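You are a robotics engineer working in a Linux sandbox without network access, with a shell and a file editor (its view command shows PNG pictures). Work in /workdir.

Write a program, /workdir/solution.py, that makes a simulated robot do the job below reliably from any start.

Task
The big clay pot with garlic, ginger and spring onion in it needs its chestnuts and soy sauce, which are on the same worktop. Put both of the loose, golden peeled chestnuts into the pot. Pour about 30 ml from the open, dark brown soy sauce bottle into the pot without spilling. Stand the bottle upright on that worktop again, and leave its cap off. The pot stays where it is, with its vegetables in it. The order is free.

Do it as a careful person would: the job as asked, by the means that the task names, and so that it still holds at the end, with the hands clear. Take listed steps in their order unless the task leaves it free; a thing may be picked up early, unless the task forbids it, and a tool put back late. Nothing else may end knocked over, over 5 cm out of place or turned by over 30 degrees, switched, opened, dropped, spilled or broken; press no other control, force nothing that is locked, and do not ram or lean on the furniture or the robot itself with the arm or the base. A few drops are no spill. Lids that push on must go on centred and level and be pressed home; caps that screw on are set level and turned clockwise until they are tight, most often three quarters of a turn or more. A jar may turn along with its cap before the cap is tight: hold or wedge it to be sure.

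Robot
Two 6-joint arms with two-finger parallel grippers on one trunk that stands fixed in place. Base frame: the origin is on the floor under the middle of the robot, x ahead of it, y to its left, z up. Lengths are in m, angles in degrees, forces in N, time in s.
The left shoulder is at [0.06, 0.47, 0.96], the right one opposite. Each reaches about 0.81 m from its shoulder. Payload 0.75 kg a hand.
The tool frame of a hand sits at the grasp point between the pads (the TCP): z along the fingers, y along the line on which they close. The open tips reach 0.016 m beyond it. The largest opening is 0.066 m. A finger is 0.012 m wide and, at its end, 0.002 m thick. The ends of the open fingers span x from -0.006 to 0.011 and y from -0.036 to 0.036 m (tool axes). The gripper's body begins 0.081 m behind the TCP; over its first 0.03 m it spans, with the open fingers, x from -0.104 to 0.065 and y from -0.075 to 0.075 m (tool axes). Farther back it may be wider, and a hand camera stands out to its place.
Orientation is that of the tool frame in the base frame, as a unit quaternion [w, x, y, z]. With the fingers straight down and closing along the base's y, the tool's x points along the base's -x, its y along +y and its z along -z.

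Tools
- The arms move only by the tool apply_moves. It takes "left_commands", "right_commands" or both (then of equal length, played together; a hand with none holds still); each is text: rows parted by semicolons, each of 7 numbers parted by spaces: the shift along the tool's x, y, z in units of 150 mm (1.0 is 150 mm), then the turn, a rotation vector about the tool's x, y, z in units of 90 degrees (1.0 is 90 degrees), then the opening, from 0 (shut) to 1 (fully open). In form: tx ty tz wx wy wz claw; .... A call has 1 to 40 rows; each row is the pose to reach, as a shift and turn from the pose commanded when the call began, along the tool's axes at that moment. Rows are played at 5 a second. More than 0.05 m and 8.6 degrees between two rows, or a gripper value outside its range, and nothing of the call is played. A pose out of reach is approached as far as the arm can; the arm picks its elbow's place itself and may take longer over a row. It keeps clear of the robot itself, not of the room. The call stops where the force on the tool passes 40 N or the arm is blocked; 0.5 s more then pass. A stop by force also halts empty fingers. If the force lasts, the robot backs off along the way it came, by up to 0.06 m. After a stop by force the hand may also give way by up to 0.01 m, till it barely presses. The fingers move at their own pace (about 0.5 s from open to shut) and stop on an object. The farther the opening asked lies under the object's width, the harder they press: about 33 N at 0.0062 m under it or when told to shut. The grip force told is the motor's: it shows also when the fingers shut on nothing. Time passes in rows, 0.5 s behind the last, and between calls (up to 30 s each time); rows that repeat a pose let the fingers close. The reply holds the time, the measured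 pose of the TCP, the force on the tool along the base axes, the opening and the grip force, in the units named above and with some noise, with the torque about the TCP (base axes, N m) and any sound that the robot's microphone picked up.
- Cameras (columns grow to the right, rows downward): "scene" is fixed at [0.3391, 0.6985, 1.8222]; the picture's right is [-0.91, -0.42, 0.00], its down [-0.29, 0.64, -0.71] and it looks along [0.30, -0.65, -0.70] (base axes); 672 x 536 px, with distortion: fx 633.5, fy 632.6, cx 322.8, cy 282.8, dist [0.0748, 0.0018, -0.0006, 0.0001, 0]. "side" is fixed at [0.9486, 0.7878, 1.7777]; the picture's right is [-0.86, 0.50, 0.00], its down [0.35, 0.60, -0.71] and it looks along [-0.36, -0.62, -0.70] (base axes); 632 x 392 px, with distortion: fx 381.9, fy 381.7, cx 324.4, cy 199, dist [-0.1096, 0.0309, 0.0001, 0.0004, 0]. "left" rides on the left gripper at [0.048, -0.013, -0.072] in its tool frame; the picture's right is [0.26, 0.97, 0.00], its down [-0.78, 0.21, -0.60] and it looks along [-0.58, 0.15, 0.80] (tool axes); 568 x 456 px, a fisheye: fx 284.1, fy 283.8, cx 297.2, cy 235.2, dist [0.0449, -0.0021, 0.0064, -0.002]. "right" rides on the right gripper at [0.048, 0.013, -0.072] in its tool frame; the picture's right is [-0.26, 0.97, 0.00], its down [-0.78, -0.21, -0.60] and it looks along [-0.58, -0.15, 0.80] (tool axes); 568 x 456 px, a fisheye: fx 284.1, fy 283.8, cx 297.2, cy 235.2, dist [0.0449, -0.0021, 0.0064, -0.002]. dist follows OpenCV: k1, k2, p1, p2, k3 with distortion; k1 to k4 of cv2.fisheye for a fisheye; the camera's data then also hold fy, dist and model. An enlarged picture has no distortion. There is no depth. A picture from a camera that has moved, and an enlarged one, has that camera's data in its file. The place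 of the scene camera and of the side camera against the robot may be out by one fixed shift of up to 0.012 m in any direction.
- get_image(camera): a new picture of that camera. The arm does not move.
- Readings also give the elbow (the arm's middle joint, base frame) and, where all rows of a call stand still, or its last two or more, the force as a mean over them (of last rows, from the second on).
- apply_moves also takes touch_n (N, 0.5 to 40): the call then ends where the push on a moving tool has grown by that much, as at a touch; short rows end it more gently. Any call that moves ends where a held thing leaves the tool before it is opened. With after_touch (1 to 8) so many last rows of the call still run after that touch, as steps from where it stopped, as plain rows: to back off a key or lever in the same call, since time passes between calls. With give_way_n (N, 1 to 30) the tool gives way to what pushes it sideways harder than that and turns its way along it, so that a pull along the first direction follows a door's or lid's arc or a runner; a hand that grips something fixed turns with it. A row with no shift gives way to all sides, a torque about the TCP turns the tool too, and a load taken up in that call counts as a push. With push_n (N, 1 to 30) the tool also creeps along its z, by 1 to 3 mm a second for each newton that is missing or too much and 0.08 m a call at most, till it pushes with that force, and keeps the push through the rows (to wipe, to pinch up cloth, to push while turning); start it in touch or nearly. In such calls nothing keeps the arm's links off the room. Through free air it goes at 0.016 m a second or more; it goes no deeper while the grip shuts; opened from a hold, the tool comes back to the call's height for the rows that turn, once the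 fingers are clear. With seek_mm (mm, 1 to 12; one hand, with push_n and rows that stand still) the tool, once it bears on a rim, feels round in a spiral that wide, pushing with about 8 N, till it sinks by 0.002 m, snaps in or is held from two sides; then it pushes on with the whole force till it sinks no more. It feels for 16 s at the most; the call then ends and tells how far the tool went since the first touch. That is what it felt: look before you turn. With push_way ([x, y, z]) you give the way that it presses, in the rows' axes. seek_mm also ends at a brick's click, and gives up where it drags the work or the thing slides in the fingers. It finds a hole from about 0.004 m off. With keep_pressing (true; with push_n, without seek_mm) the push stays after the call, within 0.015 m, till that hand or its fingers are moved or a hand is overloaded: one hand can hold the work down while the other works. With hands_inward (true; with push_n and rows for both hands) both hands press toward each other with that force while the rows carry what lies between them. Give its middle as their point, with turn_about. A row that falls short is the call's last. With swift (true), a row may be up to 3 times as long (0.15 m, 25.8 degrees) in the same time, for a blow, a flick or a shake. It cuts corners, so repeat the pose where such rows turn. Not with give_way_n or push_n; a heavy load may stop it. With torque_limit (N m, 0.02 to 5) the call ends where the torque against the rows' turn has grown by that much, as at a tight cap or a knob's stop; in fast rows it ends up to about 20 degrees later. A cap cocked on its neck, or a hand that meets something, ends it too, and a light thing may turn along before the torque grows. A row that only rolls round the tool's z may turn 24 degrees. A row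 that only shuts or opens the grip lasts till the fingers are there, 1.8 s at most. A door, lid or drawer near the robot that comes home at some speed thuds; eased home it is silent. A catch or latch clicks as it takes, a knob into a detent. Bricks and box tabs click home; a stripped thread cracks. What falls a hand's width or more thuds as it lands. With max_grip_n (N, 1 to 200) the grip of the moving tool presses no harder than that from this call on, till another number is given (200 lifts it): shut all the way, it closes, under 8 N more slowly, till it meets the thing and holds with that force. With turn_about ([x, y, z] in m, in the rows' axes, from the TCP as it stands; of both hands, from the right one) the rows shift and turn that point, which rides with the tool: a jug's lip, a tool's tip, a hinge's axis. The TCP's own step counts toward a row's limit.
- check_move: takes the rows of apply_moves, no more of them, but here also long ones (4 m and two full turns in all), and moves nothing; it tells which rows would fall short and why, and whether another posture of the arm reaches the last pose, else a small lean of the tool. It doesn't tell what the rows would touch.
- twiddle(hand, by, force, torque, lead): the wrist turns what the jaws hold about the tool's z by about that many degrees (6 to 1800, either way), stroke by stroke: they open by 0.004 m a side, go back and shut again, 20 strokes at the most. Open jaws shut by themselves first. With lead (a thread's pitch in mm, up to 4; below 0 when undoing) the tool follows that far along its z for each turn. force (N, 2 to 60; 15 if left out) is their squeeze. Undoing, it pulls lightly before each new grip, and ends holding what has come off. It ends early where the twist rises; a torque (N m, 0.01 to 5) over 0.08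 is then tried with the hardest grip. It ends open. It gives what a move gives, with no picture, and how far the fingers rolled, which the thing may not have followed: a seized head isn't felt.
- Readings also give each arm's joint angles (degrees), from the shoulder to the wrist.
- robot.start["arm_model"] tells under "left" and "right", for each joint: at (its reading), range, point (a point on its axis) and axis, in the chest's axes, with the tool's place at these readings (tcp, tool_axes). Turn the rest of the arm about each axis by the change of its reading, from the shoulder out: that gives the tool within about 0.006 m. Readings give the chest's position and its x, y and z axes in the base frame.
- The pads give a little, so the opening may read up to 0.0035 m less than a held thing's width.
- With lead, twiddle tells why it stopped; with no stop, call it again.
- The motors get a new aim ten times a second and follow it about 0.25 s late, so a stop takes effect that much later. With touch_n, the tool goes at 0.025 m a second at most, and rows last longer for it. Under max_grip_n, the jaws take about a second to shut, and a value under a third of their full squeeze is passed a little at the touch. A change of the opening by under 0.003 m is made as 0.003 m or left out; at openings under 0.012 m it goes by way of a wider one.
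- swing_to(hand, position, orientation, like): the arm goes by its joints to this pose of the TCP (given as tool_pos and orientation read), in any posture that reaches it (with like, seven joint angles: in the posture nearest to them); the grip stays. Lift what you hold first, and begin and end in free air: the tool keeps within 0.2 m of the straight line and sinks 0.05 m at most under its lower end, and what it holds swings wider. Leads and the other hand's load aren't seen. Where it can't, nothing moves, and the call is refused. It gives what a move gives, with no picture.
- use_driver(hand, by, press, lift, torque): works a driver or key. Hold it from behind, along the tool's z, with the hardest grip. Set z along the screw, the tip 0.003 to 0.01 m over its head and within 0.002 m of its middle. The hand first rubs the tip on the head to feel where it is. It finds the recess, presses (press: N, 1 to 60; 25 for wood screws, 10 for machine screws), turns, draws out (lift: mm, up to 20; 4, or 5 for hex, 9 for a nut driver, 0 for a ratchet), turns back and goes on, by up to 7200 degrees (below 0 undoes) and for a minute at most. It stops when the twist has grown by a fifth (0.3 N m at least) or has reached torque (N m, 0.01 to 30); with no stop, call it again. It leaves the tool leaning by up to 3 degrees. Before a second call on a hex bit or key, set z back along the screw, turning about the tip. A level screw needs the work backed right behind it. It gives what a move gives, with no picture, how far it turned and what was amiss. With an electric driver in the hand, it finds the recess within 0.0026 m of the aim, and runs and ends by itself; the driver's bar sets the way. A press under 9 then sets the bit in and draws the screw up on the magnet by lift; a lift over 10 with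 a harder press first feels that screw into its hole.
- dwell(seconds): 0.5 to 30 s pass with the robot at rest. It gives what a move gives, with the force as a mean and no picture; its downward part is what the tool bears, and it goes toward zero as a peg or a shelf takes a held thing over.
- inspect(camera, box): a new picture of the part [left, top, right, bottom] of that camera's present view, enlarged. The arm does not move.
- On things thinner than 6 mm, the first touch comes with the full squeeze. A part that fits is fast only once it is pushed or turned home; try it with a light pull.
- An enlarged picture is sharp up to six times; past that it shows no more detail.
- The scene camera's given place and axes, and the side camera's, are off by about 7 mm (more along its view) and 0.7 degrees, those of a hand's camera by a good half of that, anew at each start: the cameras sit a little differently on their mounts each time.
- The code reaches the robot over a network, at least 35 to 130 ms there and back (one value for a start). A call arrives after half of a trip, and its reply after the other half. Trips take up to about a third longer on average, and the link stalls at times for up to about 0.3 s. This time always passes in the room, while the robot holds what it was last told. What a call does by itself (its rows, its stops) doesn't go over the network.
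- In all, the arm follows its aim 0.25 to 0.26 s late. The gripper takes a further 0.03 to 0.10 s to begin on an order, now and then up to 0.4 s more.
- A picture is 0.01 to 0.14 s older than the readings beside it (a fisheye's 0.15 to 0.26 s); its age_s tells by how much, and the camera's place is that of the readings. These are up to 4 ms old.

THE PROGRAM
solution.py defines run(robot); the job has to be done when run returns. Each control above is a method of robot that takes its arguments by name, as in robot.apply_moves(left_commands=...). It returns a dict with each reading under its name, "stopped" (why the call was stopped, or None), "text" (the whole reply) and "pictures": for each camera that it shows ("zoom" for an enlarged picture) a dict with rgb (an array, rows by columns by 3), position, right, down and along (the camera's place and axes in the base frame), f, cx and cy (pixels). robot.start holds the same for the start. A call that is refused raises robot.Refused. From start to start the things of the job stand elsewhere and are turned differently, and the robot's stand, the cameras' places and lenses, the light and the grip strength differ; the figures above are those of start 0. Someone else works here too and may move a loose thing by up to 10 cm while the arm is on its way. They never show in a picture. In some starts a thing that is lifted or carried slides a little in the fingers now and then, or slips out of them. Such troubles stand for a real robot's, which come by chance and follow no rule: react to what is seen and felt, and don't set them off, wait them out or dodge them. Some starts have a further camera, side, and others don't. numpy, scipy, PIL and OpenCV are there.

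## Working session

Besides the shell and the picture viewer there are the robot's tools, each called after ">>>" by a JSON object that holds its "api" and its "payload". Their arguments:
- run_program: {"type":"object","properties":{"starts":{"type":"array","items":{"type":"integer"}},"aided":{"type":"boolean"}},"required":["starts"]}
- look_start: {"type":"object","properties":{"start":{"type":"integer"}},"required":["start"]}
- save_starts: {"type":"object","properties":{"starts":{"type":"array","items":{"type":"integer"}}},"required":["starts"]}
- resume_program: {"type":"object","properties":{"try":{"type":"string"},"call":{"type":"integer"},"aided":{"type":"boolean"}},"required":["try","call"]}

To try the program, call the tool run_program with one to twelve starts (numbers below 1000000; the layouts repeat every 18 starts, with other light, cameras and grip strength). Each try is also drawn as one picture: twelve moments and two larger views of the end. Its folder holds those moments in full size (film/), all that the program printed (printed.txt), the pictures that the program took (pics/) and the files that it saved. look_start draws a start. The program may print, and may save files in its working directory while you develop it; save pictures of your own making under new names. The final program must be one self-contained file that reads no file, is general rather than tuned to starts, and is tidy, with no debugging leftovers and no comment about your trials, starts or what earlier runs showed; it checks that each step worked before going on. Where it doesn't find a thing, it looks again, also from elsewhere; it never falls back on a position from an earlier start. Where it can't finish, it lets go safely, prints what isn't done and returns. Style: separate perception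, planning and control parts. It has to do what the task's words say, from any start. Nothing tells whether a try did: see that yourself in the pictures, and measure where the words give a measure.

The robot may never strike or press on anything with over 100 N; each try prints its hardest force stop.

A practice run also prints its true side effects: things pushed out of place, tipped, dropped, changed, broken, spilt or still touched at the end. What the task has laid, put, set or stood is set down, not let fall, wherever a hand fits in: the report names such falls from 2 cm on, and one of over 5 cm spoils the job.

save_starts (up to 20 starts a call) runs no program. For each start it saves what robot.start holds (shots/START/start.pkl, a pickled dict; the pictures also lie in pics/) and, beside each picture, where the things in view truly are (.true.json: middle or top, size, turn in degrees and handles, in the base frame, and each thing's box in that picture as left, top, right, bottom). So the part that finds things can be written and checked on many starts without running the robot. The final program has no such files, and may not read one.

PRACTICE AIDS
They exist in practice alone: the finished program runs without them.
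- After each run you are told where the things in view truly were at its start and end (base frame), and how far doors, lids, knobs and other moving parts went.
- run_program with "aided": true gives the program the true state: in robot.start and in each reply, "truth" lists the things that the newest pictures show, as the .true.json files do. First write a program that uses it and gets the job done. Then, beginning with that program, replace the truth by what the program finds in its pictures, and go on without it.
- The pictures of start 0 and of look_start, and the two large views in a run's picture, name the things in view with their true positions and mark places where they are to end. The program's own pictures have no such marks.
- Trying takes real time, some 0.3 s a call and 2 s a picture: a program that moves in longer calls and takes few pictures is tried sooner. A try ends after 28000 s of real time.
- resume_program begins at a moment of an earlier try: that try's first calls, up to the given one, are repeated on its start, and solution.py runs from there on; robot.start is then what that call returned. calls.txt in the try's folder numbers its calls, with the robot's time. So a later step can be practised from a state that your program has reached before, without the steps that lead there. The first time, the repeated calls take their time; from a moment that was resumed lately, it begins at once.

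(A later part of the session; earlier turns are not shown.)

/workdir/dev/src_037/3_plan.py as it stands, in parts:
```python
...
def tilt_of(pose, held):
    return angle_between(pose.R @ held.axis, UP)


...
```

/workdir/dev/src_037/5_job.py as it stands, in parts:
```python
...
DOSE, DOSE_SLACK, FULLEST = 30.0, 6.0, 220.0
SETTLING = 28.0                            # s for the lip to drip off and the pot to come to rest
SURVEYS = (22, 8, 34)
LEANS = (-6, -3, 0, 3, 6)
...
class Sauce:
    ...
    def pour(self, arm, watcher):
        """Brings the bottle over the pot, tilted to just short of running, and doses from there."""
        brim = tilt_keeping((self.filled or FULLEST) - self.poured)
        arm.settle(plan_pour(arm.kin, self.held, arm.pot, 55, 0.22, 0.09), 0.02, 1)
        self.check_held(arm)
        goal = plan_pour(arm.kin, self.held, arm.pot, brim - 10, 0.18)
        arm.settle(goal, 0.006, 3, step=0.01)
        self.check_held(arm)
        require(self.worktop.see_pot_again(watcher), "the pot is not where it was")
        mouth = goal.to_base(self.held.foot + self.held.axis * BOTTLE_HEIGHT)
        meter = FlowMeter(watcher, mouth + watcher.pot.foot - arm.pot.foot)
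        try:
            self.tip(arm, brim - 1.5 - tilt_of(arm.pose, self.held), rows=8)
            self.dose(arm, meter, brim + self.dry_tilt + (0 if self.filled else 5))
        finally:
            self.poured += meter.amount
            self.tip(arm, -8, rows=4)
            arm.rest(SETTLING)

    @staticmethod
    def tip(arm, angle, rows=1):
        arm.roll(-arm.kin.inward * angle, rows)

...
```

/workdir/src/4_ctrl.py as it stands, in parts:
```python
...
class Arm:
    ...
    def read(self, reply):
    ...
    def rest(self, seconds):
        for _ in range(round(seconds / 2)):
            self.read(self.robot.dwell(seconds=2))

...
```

```bash
cd /workdir && python3 - <<'EOF'
p='src/5_job.py'; s=open(p).read()
s=s.replace('''            self.tip(arm, -8, rows=4)
            arm.rest(SETTLING)
''','''            self.tip(arm, RESTING_TILT - tilt_of(arm.pose, self.held), rows=10)
            arm.rest(SETTLING)
''')
s=s.replace('SETTLING = 28.0                            # s for the lip to drip off and the pot to come to rest\n',
'RESTING_TILT = 67.0                        # after a pour: well short of running, clear of the rim\nSETTLING = 36.0                            # s for the lip to drip off and the pot to come to rest\n')
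open(p,'w').write(s)
EOF
cat src/0_geom.py src/1a_cam.py src/1b_fit.py; sed '/class StreamWatch/,$d' src/1c_find.py
```

```text
"""Puts the two chestnuts into the clay pot and pours about 30 ml of soy sauce after them.

Lengths are in m, angles in degrees and volumes in ml.  The parts are geometry,
perception (pictures to places), planning (places to poses), control (poses to
moves) and the job, which ties them together and checks every step.
"""
import re
import warnings
from collections import namedtuple

import cv2
import numpy as np
from scipy.optimize import least_squares
from scipy.spatial.transform import Rotation

# ======================================================================================
# Sizes of the things, and geometry
# ======================================================================================

UP = np.array([0.0, 0.0, 1.0])
WORKTOP = 0.91
FULL_OPENING = 0.066

RIM_RADIUS, RIM_HEIGHT = 0.145, 0.095      # where the pot's pale inside meets its dark lip
NUT_HEIGHT = 0.011                         # of a chestnut's middle over what it lies on
BOTTLE_HEIGHT = 0.188
BOTTLE_WALL = np.array([[0.027, 0.005], [0.0269, 0.109], [0.0256, 0.116],
                        [0.0128, 0.1527], [0.0129, 0.186]])          # radius, height
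LABEL_EDGES = (0.0293, 0.0873, 0.0984)
SAUCE_RADIUS = 0.0259


class Trouble(Exception):
    """A step did not work."""


def require(condition, complaint):
    if not condition:
        raise Trouble(complaint)


def unit(v):
    return v / np.linalg.norm(v, axis=-1, keepdims=True)


def turn(rotation_vector):
    return Rotation.from_rotvec(rotation_vector).as_matrix()


def turn_between(a, b):
    """The least rotation that takes direction a to direction b."""
    normal = np.cross(a, b)
    size = np.linalg.norm(normal) + 1e-12
    return turn(normal / size * np.arctan2(size, a @ b))


def angle_between(a, b):
    return np.degrees(np.arccos(np.clip(unit(a) @ unit(b), -1, 1)))


def across(axis, toward=(0.8, 0.6, 0.0)):
    """Two directions at right angles to an axis, the first as near to `toward` as may be."""
    first = unit(toward - (axis @ toward) * axis)
    return first, np.cross(axis, first)


def heading(yaw):
    return np.array([np.cos(np.radians(yaw)), np.sin(np.radians(yaw)), 0.0])


def bearing(v):
    return np.degrees(np.arctan2(v[1], v[0]))


def at_height(p, z):
    return np.array([p[0], p[1], z])


def tool_axes(yaw, pitch, roll=0.0):
    """Axes of a tool that points toward `yaw`, `pitch` below level, camera underneath."""
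    level = np.array([[0.0, 0.0, 1.0], [0.0, 1.0, 0.0], [-1.0, 0.0, 0.0]])
    return Rotation.from_euler("ZYX", [yaw, pitch, roll], degrees=True).as_matrix() @ level


class Pose(namedtuple("Pose", "p R")):
    """Place and axes of a tool."""

    def to_base(self, points):
        return self.p + np.asarray(points) @ self.R.T

    def to_tool(self, points):
        return (np.asarray(points) - self.p) @ self.R

    def shifted(self, shift):
        return Pose(self.p + shift, self.R)

    def backed(self, distance):
        return self.shifted(-distance * self.R[:, 2])


def pose_with(point, place, axes):
    """The pose with these axes that brings a point of the tool frame to a place."""
    return Pose(place - axes @ point, axes)


Body = namedtuple("Body", "foot axis")     # a round thing: middle of its foot, and its axis


# ======================================================================================
# Perception
# ======================================================================================

class Camera:
    """A picture with the lens and the place that it was taken from."""

    def __init__(self, picture):
        self.rgb = np.asarray(picture["rgb"])
        self.size = np.array(self.rgb.shape[1::-1])
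        self.position = np.array(picture["position"], float)
        axes = np.stack([picture["right"], picture["down"], picture["along"]], 1)
        self.axes = Rotation.from_matrix(axes).as_matrix()
        self.focal = np.array([picture["f"], picture.get("fy", picture["f"])], float)
        self.centre = np.array([picture["cx"], picture["cy"]], float)
        self.dist = np.array(picture.get("dist", np.zeros(5)), float)
        self.fisheye = picture.get("model") == "fisheye"

    def swing(self, pivot, rotation):
        self.position, self.axes = pivot + rotation @ (self.position - pivot), rotation @ self.axes

    def project(self, points):
        x, y, z = np.moveaxis((np.asarray(points, float) - self.position) @ self.axes, -1, 0)
        if self.fisheye:
            off = np.hypot(x, y) + 1e-12
            angle = np.minimum(np.arctan2(off, z), 1.6)
            scale = angle * np.polyval(np.r_[self.dist[::-1], 1], angle ** 2) / off
            x, y = x * scale, y * scale
        else:
            k1, k2, p1, p2, k3 = self.dist
            x, y = x / np.maximum(z, 1e-3), y / np.maximum(z, 1e-3)
            r2 = np.minimum(x * x + y * y, 2.0)
            scale = 1 + r2 * (k1 + r2 * (k2 + r2 * k3))
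            x, y = (x * scale + 2 * p1 * x * y + p2 * (r2 + 2 * x * x),
                    y * scale + 2 * p2 * x * y + p1 * (r2 + 2 * y * y))
        return np.stack([x, y], -1) * self.focal + self.centre

    def rays(self, pixels):
        lens = np.eye(3)
        lens[[0, 1], [0, 1]], lens[:2, 2] = self.focal, self.centre
        undistort = cv2.fisheye.undistortPoints if self.fisheye else cv2.undistortPoints
        flat = undistort(np.asarray(pixels, float).reshape(-1, 1, 2), lens, self.dist)[:, 0]
        return unit(np.c_[flat, np.ones(len(flat))] @ self.axes.T)

    def shows(self, pixels):
        return ((pixels > 2) & (pixels < self.size - 3)).all(-1)

    def box(self, points):
        pixels = self.project(points)
        low = np.clip(pixels.min(0), 0, self.size - 12)
        high = np.clip(pixels.max(0), low + 12, self.size)
        return [int(v) for v in (*low, *high)]


def sample(image, pixels):
    """The image's values between pixels; zero outside it."""
    flat = np.asarray(pixels, np.float32).reshape(-1, 2)
    sheet = np.pad(flat, ((0, -len(flat) % 1024), (0, 0))).reshape(-1, 1024, 2)
    values = cv2.remap(image, sheet, None, cv2.INTER_LINEAR, borderMode=cv2.BORDER_CONSTANT)
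    channels = image.shape[2:]
    return values.reshape((-1,) + channels)[:len(flat)].reshape(pixels.shape[:-1] + channels)


def log_colour(camera, blur):
    return cv2.GaussianBlur(np.log(camera.rgb.astype(np.float32) + 8), (0, 0), blur)


def gradients(image):
    return [cv2.Sobel(image, -1, dx, 1 - dx, ksize=1) / 2 for dx in (1, 0)]


def orange(camera):
    """From 0 to 1: how much a pixel has the colour of a chestnut or of the pot's inside."""
    colour = log_colour(camera, 0.8)
    warmth = colour[..., 0] - colour[..., 2]
    bright = colour[..., 0] - np.percentile(colour[..., 0], 97)
    return np.clip((warmth - 0.35) / 0.25, 0, 1) * np.clip((bright + 1.5) / 0.5, 0, 1)


REACHES = (14, 10, 8, 6, 4, 3, 2, 1.5, 1)  # pixels within which a fit seeks edges, round by round


class Edges:
    """Measures how well the points of an outline lie on edges that run their way."""

    FAIR = 0.05                            # the slope of log colour that counts as half an edge
    LEAST_IN_VIEW = 0.7

    def __init__(self, camera):
        self.camera = camera
        gx, gy = gradients(log_colour(camera, 1.2))
        self.field = np.dstack([(gx * gx).sum(2), (gx * gy).sum(2), (gy * gy).sum(2)])

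    def energy(self, pixels, normals):
        xx, xy, yy = np.moveaxis(sample(self.field, pixels), -1, 0)
        nx, ny = np.moveaxis(normals, -1, 0)
        along = xx * nx * nx + 2 * xy * nx * ny + yy * ny * ny
        return np.maximum(along - 4 * (xx + yy - along), 0)

    def lay(self, points, tangents):
        pixels = self.camera.project(points)
        way = unit(self.camera.project(points + tangents * 1e-4) - pixels + 1e-12)
        return pixels, np.stack([-way[..., 1], way[..., 0]], -1)

    def score(self, points, tangents):
        """From 0 to 1; a part of the outline may be out of view."""
        pixels, normals = self.lay(points, tangents)
        energy = self.energy(pixels, normals)
        in_view = np.maximum(self.camera.shows(pixels).mean(-1), self.LEAST_IN_VIEW)
        return (energy / (energy + self.FAIR ** 2)).mean(-1) / in_view

    def offsets(self, pixels, normals, reach):
        """How far along each normal the nearest edge lies, and how sure that is."""
        steps = np.arange(-int(2.5 * reach) - 2, int(2.5 * reach) + 2.5, 0.5)
        energy = self.energy(pixels[:, None] + normals[:, None] * steps[:, None], normals[:, None])
        peak = (energy >= np.roll(energy, 1, 1)) & (energy > np.roll(energy, -1, 1))
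        weight = peak * energy / (energy + self.FAIR ** 2) * np.exp(-(steps / reach) ** 2 / 2)
        total = weight.sum(1)
        return (weight * steps).sum(1) / (total + 1e-9), total / (total + 0.3)

    def fit(self, outline, spread, reaches):
        """The parameters, near zero by `spread`, that put outline(parameters) on the edges."""
        x, prior = np.zeros(len(spread)), np.diag(1 / np.array(spread) ** 2)
        for reach in np.repeat(reaches, 2):
            pixels, normals = self.lay(*outline(x))
            offset, weight = self.offsets(pixels, normals, reach)
            slope = np.stack([((self.camera.project(outline(x + dx)[0]) - pixels) * normals).sum(1)
                              for dx in np.eye(len(x)) * 1e-4], 1) / 1e-4
            weight = weight / (reach ** 2 + offset ** 2)
            x = x + np.linalg.solve(slope.T @ (slope * weight[:, None]) + prior,
                                    slope.T @ (weight * offset) - prior @ x)
        return x, self.score(*outline(x))

    def fit_body(self, shape, body, lean, reaches):
        """Shifts and leans a round body till its outline fits; returns it with its score."""
        sideways = np.array(across(body.axis))

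        def moved(x):
            axis = unit(body.axis + x[3:] @ sideways)
            return Body(body.foot + x[:3] + (body.axis - axis) * 0.09, axis)

        x, score = self.fit(lambda x: shape(moved(x), self.camera.position),
                            [0.02, 0.02, 0.02, lean, lean], reaches)
        return moved(x), score


class RimEdges(Edges):
    """Only edges that are light and orange on their inner side and dark on their outer side."""

    LEAST_IN_VIEW = 0.4

    def __init__(self, camera):
        self.camera, self.orange = camera, orange(camera)
        self.red = log_colour(camera, 1.2)[..., 0]
        self.field = np.dstack(gradients(self.red))

    def energy(self, pixels, normals):
        fall = np.maximum(-(sample(self.field, pixels) * normals).sum(-1), 0)
        inside = np.max([sample(self.orange, pixels - normals * d) for d in (2, 5, 9)], 0)
        light = np.min([sample(self.red, pixels - normals * d) for d in (2, 4)], 0)
        step = light - sample(self.red, pixels + normals * 3)
        return (fall * inside * np.clip((step - 0.15) / 0.3, 0, 1)) ** 2


def ring(body, radius, height, angles, eye):
    """Points and tangents of a circle round a body; angle 0 is the side that faces the eye."""
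    front, side = across(body.axis, eye - body.foot)
    cos, sin = np.cos(np.radians(angles))[:, None], np.sin(np.radians(angles))[:, None]
    return (body.foot + height * body.axis + radius * (cos * front + sin * side),
            cos * side - sin * front)


def pot_outline(pot, eye):
    return ring(pot, RIM_RADIUS, RIM_HEIGHT, np.arange(0, 360, 3), eye)


def bottle_outline(bottle, eye):
    front, side = across(bottle.axis, eye - bottle.foot)
    distance, height = (eye - bottle.foot) @ front, (eye - bottle.foot) @ bottle.axis
    parts = [ring(bottle, 0.0269, 0.0025, np.linspace(-70, 70, 24), eye),
             ring(bottle, 0.0158, 0.171, np.linspace(-90, 90, 12), eye),
             ring(bottle, 0.0132, BOTTLE_HEIGHT, np.arange(0, 360, 24), eye)]
    parts += [ring(bottle, 0.0276, z, np.linspace(-50, 50, 10), eye) for z in LABEL_EDGES]
    for low, high, count in zip(BOTTLE_WALL, BOTTLE_WALL[1:], (36, 3, 16, 12)):
        radius, z = np.linspace(low, high, 2 * count + 1)[1::2].T[..., None]
        taper = (high[0] - low[0]) / (high[1] - low[1])
        cos = np.clip((radius + taper * (height - z)) / distance, -1, 1)
        for sign in (-1, 1):
            out = cos * front + sign * np.sqrt(1 - cos ** 2) * side
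            parts.append((bottle.foot + radius * out + z * bottle.axis, out * taper + bottle.axis))
    return tuple(np.vstack(part) for part in zip(*parts))


def find_pot(camera, leans=(0,)):
    """The pot's place and score; `leans` are the errors of the camera's pitch to allow for."""
    edges, cell = RimEdges(camera), 0.006
    grid = np.stack(np.meshgrid(np.arange(0.2, 1.3, cell), np.arange(-0.8, 0.8, cell),
                                [WORKTOP + RIM_HEIGHT], indexing="ij"), -1)[:, :, 0]
    beyond = np.hypot(*np.mgrid[-29:30, -29:30]) * cell - RIM_RADIUS
    kernel = (abs(beyond + 0.012) < 0.011) - 1.0 * (abs(beyond - 0.014) < 0.011)
    found = []
    for lean in leans:
        tilt = turn(unit(np.cross(camera.axes[:, 2], UP)) * np.radians(lean))
        plane = camera.position + (grid - camera.position) @ tilt.T
        votes = cv2.filter2D(sample(edges.orange, camera.project(plane)), -1, kernel)
        centre = plane.reshape(-1, 3)[votes.argmax()]
        guess = Body(centre - tilt[:, 2] * RIM_HEIGHT, tilt[:, 2])
        lean_doubt = 0.06 if len(leans) > 1 else 0.005
        found.append(edges.fit_body(pot_outline, guess, lean_doubt, REACHES[2:]))
    return max(found, key=lambda item: item[1])


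def refind_pot(camera, pot):
    """The pot near where it is thought to be, with its score."""
    return RimEdges(camera).fit_body(pot_outline, pot, 0.02, REACHES)


def best_bottle(edges, guesses, shifts, keep):
    """Tries a bottle at every guess moved by every shift, and fits the best few."""
    tried = []
    for guess in guesses:
        points, tangents = bottle_outline(guess, edges.camera.position)
        scores = edges.score(points[::2] + shifts[:, None], tangents[::2])
        tried += [(score, guess.foot + shift, guess.axis) for score, shift in zip(scores, shifts)]
    fits, used = [], []
    for _, foot, axis in sorted(tried, key=lambda item: -item[0]):
        if all(np.linalg.norm(foot - other) > 0.012 for other in used):
            used.append(foot)
            fits.append(edges.fit_body(bottle_outline, Body(foot, axis), 0.08, REACHES[3:]))
        if len(fits) == keep:
            break
    return max(fits, key=lambda item: item[1])


def find_bottle(camera, feet, tile):
    """The bottle that stands within the square tiles round the given feet, with its score."""
    steps = np.arange(-tile / 2, tile / 2, 0.004)
    shifts = np.array([[x, y, 0] for x in steps for y in steps])
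    return best_bottle(Edges(camera), [Body(foot, UP) for foot in feet], shifts, 6)


def refind_bottle(camera, bottle, span):
    """The bottle within about `span` of where it is thought to be, with its score."""
    sight = bottle.foot + bottle.axis * 0.09 - camera.position
    ways = np.array([*across(unit(sight), bottle.axis), unit(sight)])
    steps = np.arange(-span, span + 1e-6, max(np.linalg.norm(sight) / 110, span / 14))
    shifts = np.array([[a, b, c] for a in steps for b in steps for c in (-span / 2, 0, span / 2)])
    return best_bottle(Edges(camera), [bottle], shifts @ ways, 4)


def refind_held(camera, pose, held):
    """The bottle in the hand (tool frame), which may have slid or swung between the pads."""
    edges = Edges(camera)
    as_before = Body(pose.to_base(held.foot), pose.R @ held.axis)
    fits = [edges.fit_body(bottle_outline, as_before, 0.08, REACHES[2:])]
    if fits[0][1] < 0.62:
        pinch = held.foot + held.axis * grip_height(held)
        axes = [turn([0, angle, 0]) @ held.axis for angle in np.radians(np.arange(-27, 28, 3))]
        guesses = [Body(pose.to_base(pinch - axis * height), pose.R @ axis)
                   for axis in axes for height in np.arange(0.04, 0.175, 0.0025)]
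        shifts = np.outer([-0.008, -0.004, 0, 0.004, 0.008], pose.R[:, 2])
        fits.append(best_bottle(edges, guesses, shifts, 4))
    bottle, score = max(fits, key=lambda item: item[1])
    return Body(pose.to_tool(bottle.foot), pose.R.T @ bottle.axis), score


def grip_height(held):
    """How far over its foot a bottle is held."""
    return -held.foot @ held.axis


def held_by_width(held, width):
    """The bottle in the hand, slid down as far as fingers that close to `width` tell."""
    if width > 0.044:
        return held
    height = np.interp(width / 2 + 0.0015, [0.0128, 0.0256], [0.162, 0.116])
    return Body(held.foot + held.axis * (grip_height(held) - height), held.axis)


def bottle_corners(bottle, eye):
    side = across(bottle.axis, eye - bottle.foot)[1]
    return [bottle.foot + bottle.axis * z + side * y + np.cross(side, bottle.axis) * x
            for z, reach in ((-0.005, 0.035), (0.11, 0.04), (BOTTLE_HEIGHT, 0.022))
            for x in (-reach, reach) for y in (-reach, reach)]


def sauce_level(camera, bottle):
    """The sauce's height in a bottle seen steeply from above, by the far edge of its surface."""
    eye, step = camera.position, 0.0002
    heights = np.arange(0.03, 0.0955, step)
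    wall = (ring(bottle, SAUCE_RADIUS, 0, np.linspace(115, 245, 53), eye)[0]
            + heights[:, None, None] * bottle.axis)
    red = log_colour(camera, 0.8)[..., 0]
    above, below = (sum(sample(red, camera.project(wall + bottle.axis * sign * d))
                        for d in (0.0005, 0.001)) / 2 for sign in (1, -1))
    # The label may hide a point whose line of sight leaves the bottle below the label's top.
    sight, outward = unit(eye - wall), wall[0] - bottle.foot - heights[0] * bottle.axis
    rise = sight @ bottle.axis
    chord = -2 * (sight * outward).sum(-1) / (1 - rise ** 2)
    open_to_view = heights[:, None] + chord * rise > LABEL_EDGES[-1] + 0.002
    scores = ((np.tanh((above - below) / 0.7) * open_to_view).sum(1)
              / np.maximum(open_to_view.sum(1), 25))
    if scores.max() < 0.2:
        return None
    first = np.argmax(scores > 0.6 * scores.max())
    return heights[first + scores[first:first + 12].argmax()]


def finger_outline(pose, width):
    """The edges of the two fingertips that a hand's camera sees against the room."""
    edges = (([-0.0023, 0, 0.016], [0.0073, 0, 0.016], 6),
             ([-0.0023, 0, 0.016], [-0.0092, 0, -0.024], 12),
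             ([0.0073, 0.0018, 0.016], [0.0171, 0.0145, -0.024], 12))
    points, tangents = [], []
    for sign in (-1, 1):
        for start, end, count in edges:
            line = (np.linspace(start, end, 2 * count + 1)[1::2] + [0, width / 2, 0]) * [1, sign, 1]
            points.append(line)
            tangents.append(np.tile(unit(line[-1] - line[0]), (count, 1)))
    return pose.to_base(np.vstack(points)), np.vstack(tangents) @ pose.R.T


def mount_error(camera, pose, width):
    """How far a hand's camera sits from its given place (tool axes), with the score."""
    edges, (points, tangents) = Edges(camera), finger_outline(pose, width)
    shifts = np.mgrid[-9:10, -9:10, -10:11:2].reshape(3, -1).T * 0.001
    rough = shifts[edges.score(points - (shifts @ pose.R.T)[:, None], tangents).argmax()]
    fine, score = edges.fit(lambda x: (points - pose.R @ (rough + x), tangents),
                            [0.004] * 3, (3, 2, 1.5))
    return rough + fine, score


# Radii are in radians, the smaller first; a clean blob has a chestnut's colour and pale surround.
Blob = namedtuple("Blob", "ray radii clean")
CASTS = (0.0, 0.15)                        # how much warmer a lamp may make the worktop


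def split_touching(mask):
    """Parts a mask of round things that touch, by the largest discs that fit into it."""
    depth = cv2.distanceTransform(mask, cv2.DIST_L2, 5)
    pixels, depths = np.c_[columns, rows], depth[rows, columns]
    best = depths.argmax()
    beyond = np.linalg.norm(pixels - pixels[best], axis=1) - depths[best]
    second = np.where(beyond > 0.45 * depths[best], depths, 0).argmax()
    waist = sample(depth, np.linspace(pixels[best], pixels[second], 20)).min()
    if depths[second] < 0.55 * depths[best] or waist > 0.9 * depths[second] - 1:
        return [pixels]
    nearer = beyond < np.linalg.norm(pixels - pixels[second], axis=1) - depths[second]
    return [pixels[nearer], pixels[~nearer]]


def golden_blobs(camera, cast):
    """Roundish golden patches, where the light is warmer by `cast` than on the palest things."""
    colour = log_colour(camera, 0.8)
    warmth, redness = colour[..., 0] - colour[..., 2], colour[..., 0] - colour[..., 1]
    bright = colour[..., 0] - np.percentile(colour[..., 0], 97)
    pale = (bright > -0.7) & (colour[..., 0] < 5.5)
    pale &= warmth <= np.percentile(warmth[pale], 50)
    warmth, redness = warmth - np.median(warmth[pale]) - cast, redness - np.median(redness[pale])
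    glare = colour[..., 0] > np.log(253)   # where red is cut off, the colours read paler
    mask = np.where(glare, warmth > 0.17, (warmth > 0.31) & (redness > 0.04) & (bright > -1.5))
    mask = cv2.morphologyEx(mask.astype(np.uint8), cv2.MORPH_OPEN, np.ones((3, 3), np.uint8))
    golden = glare | ((warmth > 0.42) & (redness > 0.1) & (redness < 0.36) & (bright > -1.0))
    bare = (warmth < 0.25) & (redness > -0.12) & (bright > -1.0)
    for contour in cv2.findContours(mask, cv2.RETR_EXTERNAL, cv2.CHAIN_APPROX_NONE)[0]:
        if len(contour) < 12 or not camera.shows(contour[:, 0]).all():
            continue
        whole = cv2.drawContours(np.zeros_like(mask), [contour], 0, 1, cv2.FILLED)
        surround = (cv2.dilate(whole, np.ones((9, 9), np.uint8))
                    > cv2.dilate(whole, np.ones((5, 5), np.uint8)))
        for part in split_touching(whole):
            hull = cv2.fillConvexPoly(np.zeros_like(mask), cv2.convexHull(part), 1) > 0
            if len(part) < 12 or mask[hull].mean() < 0.8:
                continue
            rays = camera.rays(np.argwhere(hull)[:, ::-1])
            radii = 2 * np.sqrt(np.abs(np.linalg.eigvalsh(np.cov(rays.T))[1:]))
            radii -= 0.7 / camera.focal[0]     # blur widens a patch
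            clean = golden[hull].mean() > 0.5 and bare[surround].mean() > 0.65
            if radii[0] > 0.55 * radii[1]:
                yield Blob(unit(rays.mean(0)), radii, clean)


def find_nuts(camera, pot):
    """The chestnuts that lie on the worktop that the pot stands on."""
    nuts = []
    for blob in (blob for cast in CASTS for blob in golden_blobs(camera, cast)):
        distance = (pot.foot[2] + NUT_HEIGHT - camera.position[2]) / min(blob.ray[2], -0.1)
        place, sizes = camera.position + distance * blob.ray, 2 * blob.radii * distance
        at_rim = camera.position + blob.ray * (distance - RIM_HEIGHT / max(-blob.ray[2], 0.1))
        if (blob.clean and sizes[0] > 0.018 and 0.024 < sizes[1] < 0.048
                and np.linalg.norm((at_rim - pot.foot)[:2]) > RIM_RADIUS
                and place[0] > pot.foot[0] - 0.17 and np.linalg.norm(place - pot.foot) < 0.55
                and all(np.linalg.norm(place - other) > 0.015 for other in nuts)):
            nuts.append(place)
    return nuts


def nut_blob(camera, nut, gate):
    """The patch of a chestnut's size whose ray passes nearest to `nut`, if within `gate`."""
    sight = nut - camera.position
    distance = np.linalg.norm(sight)
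    for cast in CASTS:
        blobs = [(np.linalg.norm(blob.ray * distance - sight), blob)
                 for blob in golden_blobs(camera, cast) if 0.011 < blob.radii[1] * distance < 0.027]
        miss, blob = min(blobs, key=lambda item: item[0], default=(np.inf, None))
        if miss < gate:
            return blob
    return None


def locate_nut(sightings, guess, doubt, radius, radius_doubt):
    """Middle and radius of a chestnut from (eye, blob) pairs; the last ray counts most."""
    def misfit(x):
        errors = [(x[:3] - guess) / doubt, [(x[3] - radius) / radius_doubt]]
        for age, (eye, blob) in enumerate(reversed(sightings)):
            sight = x[:3] - eye
            errors.append((unit(sight) - blob.ray) / (0.012 if age else 0.002))
            errors.append([(blob.radii[1] * np.linalg.norm(sight) / x[3] - 1) / 0.025])
        return np.concatenate(errors)

    best = least_squares(misfit, np.r_[guess, radius], x_scale=0.01)
    return best.x[:3], best.x[3]
```

```bash
cd /workdir && cat mk.sh && ls && wc -l src/*.py && cat src/5_job.py
```

```text
#!/bin/sh
# mk.sh [extra files]: builds solution.py
cd /workdir; cat src/*.py "$@" > solution.py; python3 -m py_compile solution.py && rm -rf __pycache__
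dev
mk.sh
pics
runs
shots
solution.py
src
start0
  108 src/0_geom.py
   63 src/1a_cam.py
  154 src/1b_fit.py
  256 src/1c_find.py
   85 src/2_kin.py
  227 src/3_plan.py
  240 src/4_ctrl.py
  466 src/5_job.py
 1599 total
# ======================================================================================
# The job
# ======================================================================================

NUTS, NUT_OPENING, NUT_FORCE = 2, 0.056, 14
DOSE, DOSE_SLACK, FULLEST = 30.0, 6.0, 220.0
RESTING_TILT = 67.0                        # after a pour: well short of running, clear of the rim
SETTLING = 36.0                            # s for the lip to drip off and the pot to come to rest
SURVEYS = (22, 8, 34)
LEANS = (-6, -3, 0, 3, 6)

Grip = namedtuple("Grip", "bottle pose aim swivel pitch")     # how the standing bottle was taken


class Worktop:
    """What both parts of the job share: the arms, the pot and the ways to look and to withdraw."""

    def __init__(self, robot):
        self.troubles = (Trouble, robot.Refused)
        self.arms = [Arm(robot, "left"), Arm(robot, "right")]
        fixed = [find_pot(Camera(picture)) for name, picture in robot.start["pictures"].items()
                 if name in ("scene", "side")]
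        pot, score = max(fixed, key=lambda item: item[1])
        for arm in self.arms:
            arm.pot = Body(pot.foot, UP) if score > 0.6 else None

    def other(self, arm):
        return self.arms[arm is self.arms[0]]

    def attempt(self, step, *arguments, times=3):
        """Runs a step till it goes through; False if it never does."""
        for _ in range(times):
            try:
                step(*arguments)
                return True
            except self.troubles as trouble:
                print(trouble)
        return False

    @staticmethod
    def see_pot(arm, camera):
        """Levels an arm and its picture by the pot's rim; False where the rim isn't clear."""
        pot, score = find_pot(camera, LEANS)
        expected = arm.pot and np.linalg.norm(pot.foot - arm.pot.foot) < 0.04
        if score < (0.4 if expected else 0.5) or angle_between(pot.axis, UP) > 11:
            return False
        arm.pot = arm.level(pot, camera)
        return True

    @staticmethod
    def see_pot_again(arm):
        """The same from close by; False unless the rim is about where it was seen before."""
        camera = arm.look()
        pot, score = refind_pot(camera, arm.pot)
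        if score < 0.33 or np.linalg.norm(pot.foot - arm.pot.foot) > 0.03:
            return False
        arm.pot = arm.level(pot, camera)
        return True

    def survey(self, arm, inward):
        """A picture of an arm's side of the worktop, or None where the pot is still unknown."""
        arm.opening = FULL_OPENING if arm.mount_score == 0 else 0
        arm.move(survey_pose(arm.kin, inward))
        if arm.opening:
            arm.look_and_calibrate()
        arm.set_jaws(0)
        camera = arm.look()
        return camera if self.see_pot(arm, camera) or arm.pot else None

    def face_pot(self, arm):
        """Looks at the pot from straight before it, for its place as this hand will meet it."""
        for back in (0.2, 0.25, 0.16):
            arm.move(plan_pot_view(arm.kin, arm.pot, back))
            if self.see_pot(arm, arm.look()):
                return
        raise Trouble("the pot's rim is not clear to see")

    def withdraw(self, arm):
        """Takes a hand up, out of the way of everything on the worktop."""
        if arm.pose.p[2] < WORKTOP + 0.17:
            self.attempt(lambda: arm.move(raised(arm.kin, arm.pose.p, WORKTOP + 0.23), step=0.02))

    def park(self):
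        for arm in self.arms:
            if not arm.grips(0.015):
                self.withdraw(arm)
                self.attempt(arm.move, arm.home)


class Chestnuts:
    """Takes the loose chestnuts one by one and lays them on the floor of the pot."""

    def __init__(self, worktop):
        self.worktop = worktop
        self.spots = []                    # where those in the pot lie, from its middle
        self.radius = None                 # of the one in hand
        self.refuge = {}                   # for each arm, a pose in which it could let go of that
        self.setbacks = 0
        self.fallen_in = 0                 # how many slipped from the fingers over the pot

    def do(self):
        """Returns what is left undone."""
        arms = self.worktop.arms
        for _ in range(5 * NUTS):
            holder = next(filter(self.holds, arms), None)
            try:
                if holder is None:
                    found = self.search(SURVEYS if len(self.spots) < NUTS else SURVEYS[:1])
                    if found is None:
                        return self.undone(len(self.spots) + self.fallen_in)
                    self.worktop.face_pot(self.layer(found[0]))
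                    holder = self.pick(*found)
                self.deliver(holder)
            except self.worktop.troubles as trouble:
                print("chestnut:", trouble)
                self.setbacks += 1
                self.fallen_in += holder is not None and self.empty_over_pot()
                for arm in arms:
                    self.worktop.withdraw(arm)
        for arm in filter(self.holds, arms):
            self.worktop.attempt(self.let_go, arm)
            self.worktop.withdraw(arm)
        return self.undone(len(self.spots))

    @staticmethod
    def undone(in_pot):
        return ["%d chestnut(s) still to be laid in the pot" % (NUTS - in_pot)] * (in_pot < NUTS)

    def empty_over_pot(self):
        """Whether no hand holds a chestnut, though one is shut over the pot's opening."""
        return not any(map(self.holds, self.worktop.arms)) and any(
            arm.opening == 0 and np.linalg.norm((arm.pose.p - arm.pot.foot)[:2]) < RIM_RADIUS
            for arm in self.worktop.arms if arm.pot)

    def layer(self, arm):
        """The arm to lay a chestnut in: the one that has it, unless the other reaches in better."""
        other = self.worktop.other(arm)
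        if other.pot is None or other.mount_score == 0:
            self.worktop.survey(other, SURVEYS[0])
        own, theirs = (plan_nut_release(a.kin, a.pot or arm.pot, self.spots)[2]
                       for a in (arm, other))
        return other if other.pot and own < 0.003 and theirs > own + 0.004 else arm

    @staticmethod
    def holds(arm):
        return arm.grips(0.016, 0.044)

    def let_go(self, arm):
        """The last resort: takes a chestnut down to where it can rest, and opens the hand."""
        goal = self.refuge[arm]
        arm.move(raised(arm.kin, goal.p, WORKTOP + 0.23))
        arm.settle(goal.shifted(UP * 0.04), 0.006, 2)
        arm.settle(goal, 0.004, 3, step=0.008)
        arm.set_jaws(arm.width + 0.016)
        arm.move(goal.backed(0.06), step=0.015)

    def search(self, surveys):
        for inward in surveys:
            for arm in self.worktop.arms:
                camera = self.worktop.survey(arm, inward)
                nuts = find_nuts(camera, arm.pot) if camera else []
                for nut in sorted(nuts, key=lambda p: np.linalg.norm(p - arm.kin.shoulder)):
                    if self.grasp_axes(arm, nut, nuts) is not None:
                        return arm, nut, nuts
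        return None

    def grasp_axes(self, arm, nut, nuts):
        """After every second setback the hand comes at another slant, for another view."""
        others = [other for other in nuts if other is not nut]
        steepest = (70, 55, 45)[self.setbacks // 2 % 3]
        return plan_nut_grasp(arm.kin, nut, NUT_OPENING, others, arm.pot, steepest)

    def pick(self, arm, nut, nuts):
        arm.opening = FULL_OPENING
        for _ in range(3):
            axes = self.grasp_axes(arm, nut, nuts)
            require(axes is not None, "no free way to it")
            arm.move(pose_with(NUT_IN_HAND, nut, axes).backed(0.12))
            nuts, expected = find_nuts(arm.look_and_calibrate(), arm.pot), nut
            require(nuts, "it is gone from its place")
            nut = min(nuts, key=lambda p: np.linalg.norm(p - expected))
            if np.linalg.norm(nut - expected) < 0.025:
                break
        arm.opening = NUT_OPENING
        self.refuge[arm] = pose_with(NUT_IN_HAND, nut, axes)
        self.radius = self.take(arm, nut, axes, NUT_IN_HAND, (0.11, 0.06, 0.03), 0.015,
                                (0.017, 0.003))
        arm.move(arm.pose.backed(0.04), raised(arm.kin, nut, nut[2] + 0.2), step=0.025)
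        require(self.holds(arm), "it slipped in the lift")
        return arm

    def take(self, arm, nut, axes, seat, stages, doubt, size, giver=None):
        """Closes in on a chestnut along the tool, aiming anew at each stage, and grips it.

        `seat` is its place in the hand and `size` its radius with the doubt about that.  In
        a giver's hand it creeps along with that hand.  Returns its radius as it was seen.
        """
        guess, sightings, gate = nut, [], 2 * doubt
        anchor = giver.pose.p if giver else None
        creep = np.zeros(3)
        for back in (*stages, 0, 0, 0):
            goal = pose_with(seat, nut + creep, axes).backed(back)
            arm.settle(goal, *((0.004, 2) if back > 0.04 else (0.0025, 3)))
            if giver:
                giver.read(arm.reply)
                require(self.holds(giver), "it slipped from the giving hand")
                creep = giver.pose.p - anchor
            camera = arm.look()
            blob = nut_blob(camera, nut + creep, gate)
            require(blob, "it is not where the hand is going")
            sightings.append((camera.position - creep, blob))
            nut, radius = locate_nut(sightings, guess, doubt, *size)
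            gate = 0.02
            miss = abs(arm.pose.to_tool(nut + creep) - seat)
            if back == 0 and (miss < [0.0035, 0.004, 0.005]).all():
                break
        arm.set_jaws(0, NUT_FORCE)
        require(self.holds(arm), "the fingers missed it")
        return radius

    def deliver(self, arm):
        other = self.worktop.other(arm)
        if self.holds(other) or self.layer(arm) is other:
            self.hand_over(arm, other)
            arm = other
        self.lay_down(arm)

    def hand_over(self, giver, taker):
        giving, taking = plan_hand_over(giver.kin, taker.kin, giver.pot)
        between = taker.pot.foot - giver.pot.foot
        self.refuge[taker] = plan_nut_release(taker.kin, taker.pot, self.spots)[0]
        if not self.holds(taker):
            taker.opening = NUT_OPENING
            taker.move(taking.shifted(between).backed(0.14))
            giver.move(giving)
            giver.settle(giving, 0.008, 2)
            require(self.holds(giver), "it slipped on the way to the other hand")
            self.take(taker, giver.pose.to_base(NUT_IN_HAND) + between, taking.R, NUT_HANDED,
                      (0.13, 0.07, 0.035), 0.03, (self.radius, 0.0015), giver)
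        giver.set_jaws(giver.width + 0.018)
        giver.nudge(-0.07 * giver.aim.R[:, 2])
        giver.move(survey_pose(giver.kin, SURVEYS[0]))
        taker.read(giver.reply)
        require(self.holds(taker), "it slipped from the other hand")

    def hover(self, arm):
        goal = plan_nut_release(arm.kin, arm.pot, self.spots)[0]
        over = plan_way_in(arm.kin, arm.pot, goal)[0]
        arm.move(raised(arm.kin, over.p, over.p[2] + 0.05), over)
        arm.settle(over, 0.008, 1)

    def lay_down(self, arm):
        self.hover(arm)
        if not self.worktop.see_pot_again(arm):
            self.worktop.face_pot(arm)
            self.hover(arm)
        goal, spot, _ = plan_nut_release(arm.kin, arm.pot, self.spots)
        over, near = plan_way_in(arm.kin, arm.pot, goal)
        arm.settle(near, 0.004, 3)
        arm.settle(goal, 0.004, 2, step=0.008)
        require(self.holds(arm), "it slipped over the pot")
        require(arm.pose.p[2] < goal.p[2] + 0.02, "the hand does not get down to the pot's floor")
        arm.set_jaws(arm.width + 0.016)
        self.spots.append(spot)
        arm.move(near, over, plan_pot_view(arm.kin, arm.pot, 0.2), step=0.02)


class Sauce:
    """Pours under the other hand's eye, and measures the result on the standing bottle."""

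    def __init__(self, worktop):
        self.worktop = worktop
        self.filled, self.poured = None, 0.0
        self.held = None                   # the bottle in the tool frame
        self.dry_tilt = 4.5                # how far past the brim it may be tilted with no stream

    def do(self):
        """Returns what is left undone."""
        arm = bottle = None
        for _ in range(10):
            try:
                if bottle is None:
                    arm, bottle = self.search()
                bottle, volume = self.gauge(arm, bottle)
                if volume:
                    self.filled = self.filled or volume + self.poured
                    self.poured = self.filled - volume
                if self.poured > DOSE - DOSE_SLACK:
                    print("about %.0f ml of sauce poured" % self.poured)
                    return []
                bottle = self.serve(arm, bottle)
            except self.worktop.troubles as trouble:
                print("sauce:", trouble)
                bottle = None
                if arm and self.holds(arm):
                    return ["the bottle is not stood back in its place"]
                for hand in self.worktop.arms:
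                    self.worktop.withdraw(hand)
        return ["the sauce, of which about %.0f ml is poured" % self.poured]

    def search(self):
        for inward in SURVEYS:
            for arm in reversed(self.worktop.arms):
                camera = self.worktop.survey(arm, inward)
                if camera:
                    tiles = plan_bottle_search(arm.kin, arm.pot, 0.06)
                    bottle, score = find_bottle(camera, tiles, 0.06)
                    if score > 0.55:
                        self.worktop.face_pot(arm)
                        return arm, Body(bottle.foot, UP)
        raise Trouble("the bottle is not to be seen")

    @staticmethod
    def see(arm, bottle, span):
        camera = arm.look_and_calibrate()
        found, score = refind_bottle(camera, bottle, span)
        require(score > 0.48 and angle_between(found.axis, UP) < 8,
                "the bottle is not where the hand is going")
        return arm.level(found, camera), camera

    def gauge(self, arm, bottle):
        """The standing bottle and the volume in it; None for that unless two views agree on it."""
        arm.opening, levels = FULL_OPENING, []
        for height in (0.27, 0.245, 0.295, 0.225):
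            arm.move(plan_level_view(arm.kin, bottle, height))
            bottle, camera = self.see(arm, bottle, 0.03)
            close = arm.enlarge(camera, bottle_corners(bottle, camera.position))
            fitted = Edges(close).fit_body(bottle_outline, bottle, 0.03, REACHES[2:])[0]
            level = sauce_level(close, fitted)
            if level:
                agreeing = [other for other in levels if abs(other - level) < 0.0013]
                if agreeing:
                    return bottle, volume_at(np.mean(agreeing + [level]))
                levels.append(level)
        return bottle, None

    def serve(self, arm, bottle):
        """Takes the bottle, pours what is missing and stands it back."""
        watcher = self.worktop.other(arm)
        watcher.opening = FULL_OPENING
        self.worktop.face_pot(watcher)
        watcher.move(plan_stream_view(watcher.kin, watcher.pot))
        self.worktop.see_pot_again(watcher)
        grip = self.grasp(arm, bottle)
        try:
            self.lift(arm, grip)
            self.pour(arm, watcher)
        finally:
            self.worktop.attempt(self.stand, arm, grip)
        require(not self.holds(arm), "the bottle is still in the hand")
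        return grip.bottle

    def grasp(self, arm, bottle):
        arm.opening = FULL_OPENING
        bottle = self.see(arm, bottle, 0.03)[0]
        plan = plan_bottle_grasp(arm.kin, bottle, arm.pot)
        require(plan, "no free way to the bottle")
        swivel, pitch = plan
        arm.move(bottle_pose(arm.kin, bottle, swivel, 45, 0.1, 0.14))
        bottle = self.see(arm, bottle, 0.03)[0]
        try:
            for back, span, within in ((0.085, 0.03, 0.004), (0.045, 0.012, 0.002),
                                       (-0.005, 0.006, 0.003)):
                arm.settle(bottle_pose(arm.kin, bottle, swivel, pitch, back), within, 3)
                bottle = self.see(arm, bottle, span)[0]
        except Trouble:
            self.draw_off(arm, bottle, swivel, pitch)
            raise
        arm.set_jaws(0, 200)
        self.held = Body(arm.pose.to_tool(bottle.foot) * [1, 0, 1], arm.pose.R.T @ UP)
        return Grip(bottle, arm.pose, arm.aim, swivel, pitch)

    @staticmethod
    def draw_off(arm, bottle, swivel, pitch):
        height = max(arm.pose.p[2] - bottle.foot[2], GRIP_HEIGHT)
        arm.move(bottle_pose(arm.kin, bottle, swivel, pitch, 0.085, height), step=0.015)
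        arm.move(bottle_pose(arm.kin, bottle, swivel, 45, 0.1, max(height, 0.14)))

    @staticmethod
    def holds(arm):
        """Whether the fingers are on the bottle at all, be it by the neck."""
        return arm.grips(0.015)

    def see_held(self, arm):
        self.held = held_by_width(self.held, arm.width)
        held, score = refind_held(arm.look(), arm.pose, self.held)
        if score > 0.45:
            self.held = held
        return score > 0.45

    def check_held(self, arm):
        """Raises Trouble unless the bottle is seen to sit well in the hand."""
        require(self.holds(arm), "the bottle slipped from the fingers")
        require(self.see_held(arm) or self.see_held(arm), "the held bottle is not clear to see")
        require(grip_height(self.held) < GRIP_HEIGHT + 0.02, "the bottle slid down in the fingers")

    def lift(self, arm, grip):
        require(arm.width > 0.044, "the fingers missed the bottle")
        arm.follow(grip.aim.shifted(UP * 0.06), step=0.012)
        self.check_held(arm)
        arm.settle(plan_carry(arm.kin, grip.pose), 0.012, 3)
        self.check_held(arm)

    def pour(self, arm, watcher):
        """Brings the bottle over the pot, tilted to just short of running, and doses from there."""
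        brim = tilt_keeping((self.filled or FULLEST) - self.poured)
        arm.settle(plan_pour(arm.kin, self.held, arm.pot, 55, 0.22, 0.09), 0.02, 1)
        self.check_held(arm)
        goal = plan_pour(arm.kin, self.held, arm.pot, brim - 10, 0.18)
        arm.settle(goal, 0.006, 3, step=0.01)
        self.check_held(arm)
        require(self.worktop.see_pot_again(watcher), "the pot is not where it was")
        mouth = goal.to_base(self.held.foot + self.held.axis * BOTTLE_HEIGHT)
        meter = FlowMeter(watcher, mouth + watcher.pot.foot - arm.pot.foot)
        try:
            self.tip(arm, brim - 1.5 - tilt_of(arm.pose, self.held), rows=8)
            self.dose(arm, meter, brim + self.dry_tilt + (0 if self.filled else 5))
        finally:
            self.poured += meter.amount
            self.tip(arm, RESTING_TILT - tilt_of(arm.pose, self.held), rows=10)
            arm.rest(SETTLING)

    @staticmethod
    def tip(arm, angle, rows=1):
        arm.roll(-arm.kin.inward * angle, rows)

    def dose(self, arm, meter, steepest):
        """Tilts on in small steps, to keep a thin stream running till there is enough."""
        missing = DOSE - self.poured
        for _ in range(40):
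            tilt = tilt_of(arm.pose, self.held)
            meter.watch(arm.reply["t"], tilt, missing)
            if meter.amount > missing:
                return
            if tilt > steepest and not meter.running:
                break
            self.tip(arm, 0.5)
        self.dry_tilt += 1.5
        raise Trouble("it is not seen to run")

    def stand(self, arm, grip):
        """Brings the bottle back upright to where it stood, lets go and draws the hand off."""
        if self.holds(arm) and tilt_of(arm.pose, self.held) > 55:
            arm.settle(plan_pour(arm.kin, self.held, arm.pot, 50, 0.23, 0.09), 0.02, 1)
        away = arm.pose.p - grip.pose.p
        if self.holds(arm) and (away[2] > 0.11 or np.linalg.norm(away[:2]) > 0.05):
            arm.settle(plan_carry(arm.kin, grip.pose), 0.02, 2)
            self.see_held(arm)
            arm.settle(plan_stand(arm.kin, self.held, grip).shifted(UP * 0.055), 0.01, 1)
        if self.holds(arm):
            self.see_held(arm)
            down = plan_stand(arm.kin, self.held, grip)
            if arm.pose.p[2] > down.p[2] + 0.03:
                arm.settle(down.shifted(UP * 0.022), 0.005, 2, step=0.008)
            arm.set_down(down)
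        if arm.opening == 0:
            arm.set_jaws(FULL_OPENING)
        if arm.pose.p[2] < grip.pose.p[2] + 0.12:
            self.draw_off(arm, grip.bottle, grip.swivel, grip.pitch)


def run(robot):
    worktop = Worktop(robot)
    undone = Chestnuts(worktop).do() + Sauce(worktop).do()
    worktop.park()
    print("Not done: " + "; ".join(undone) if undone else "Done.")
```

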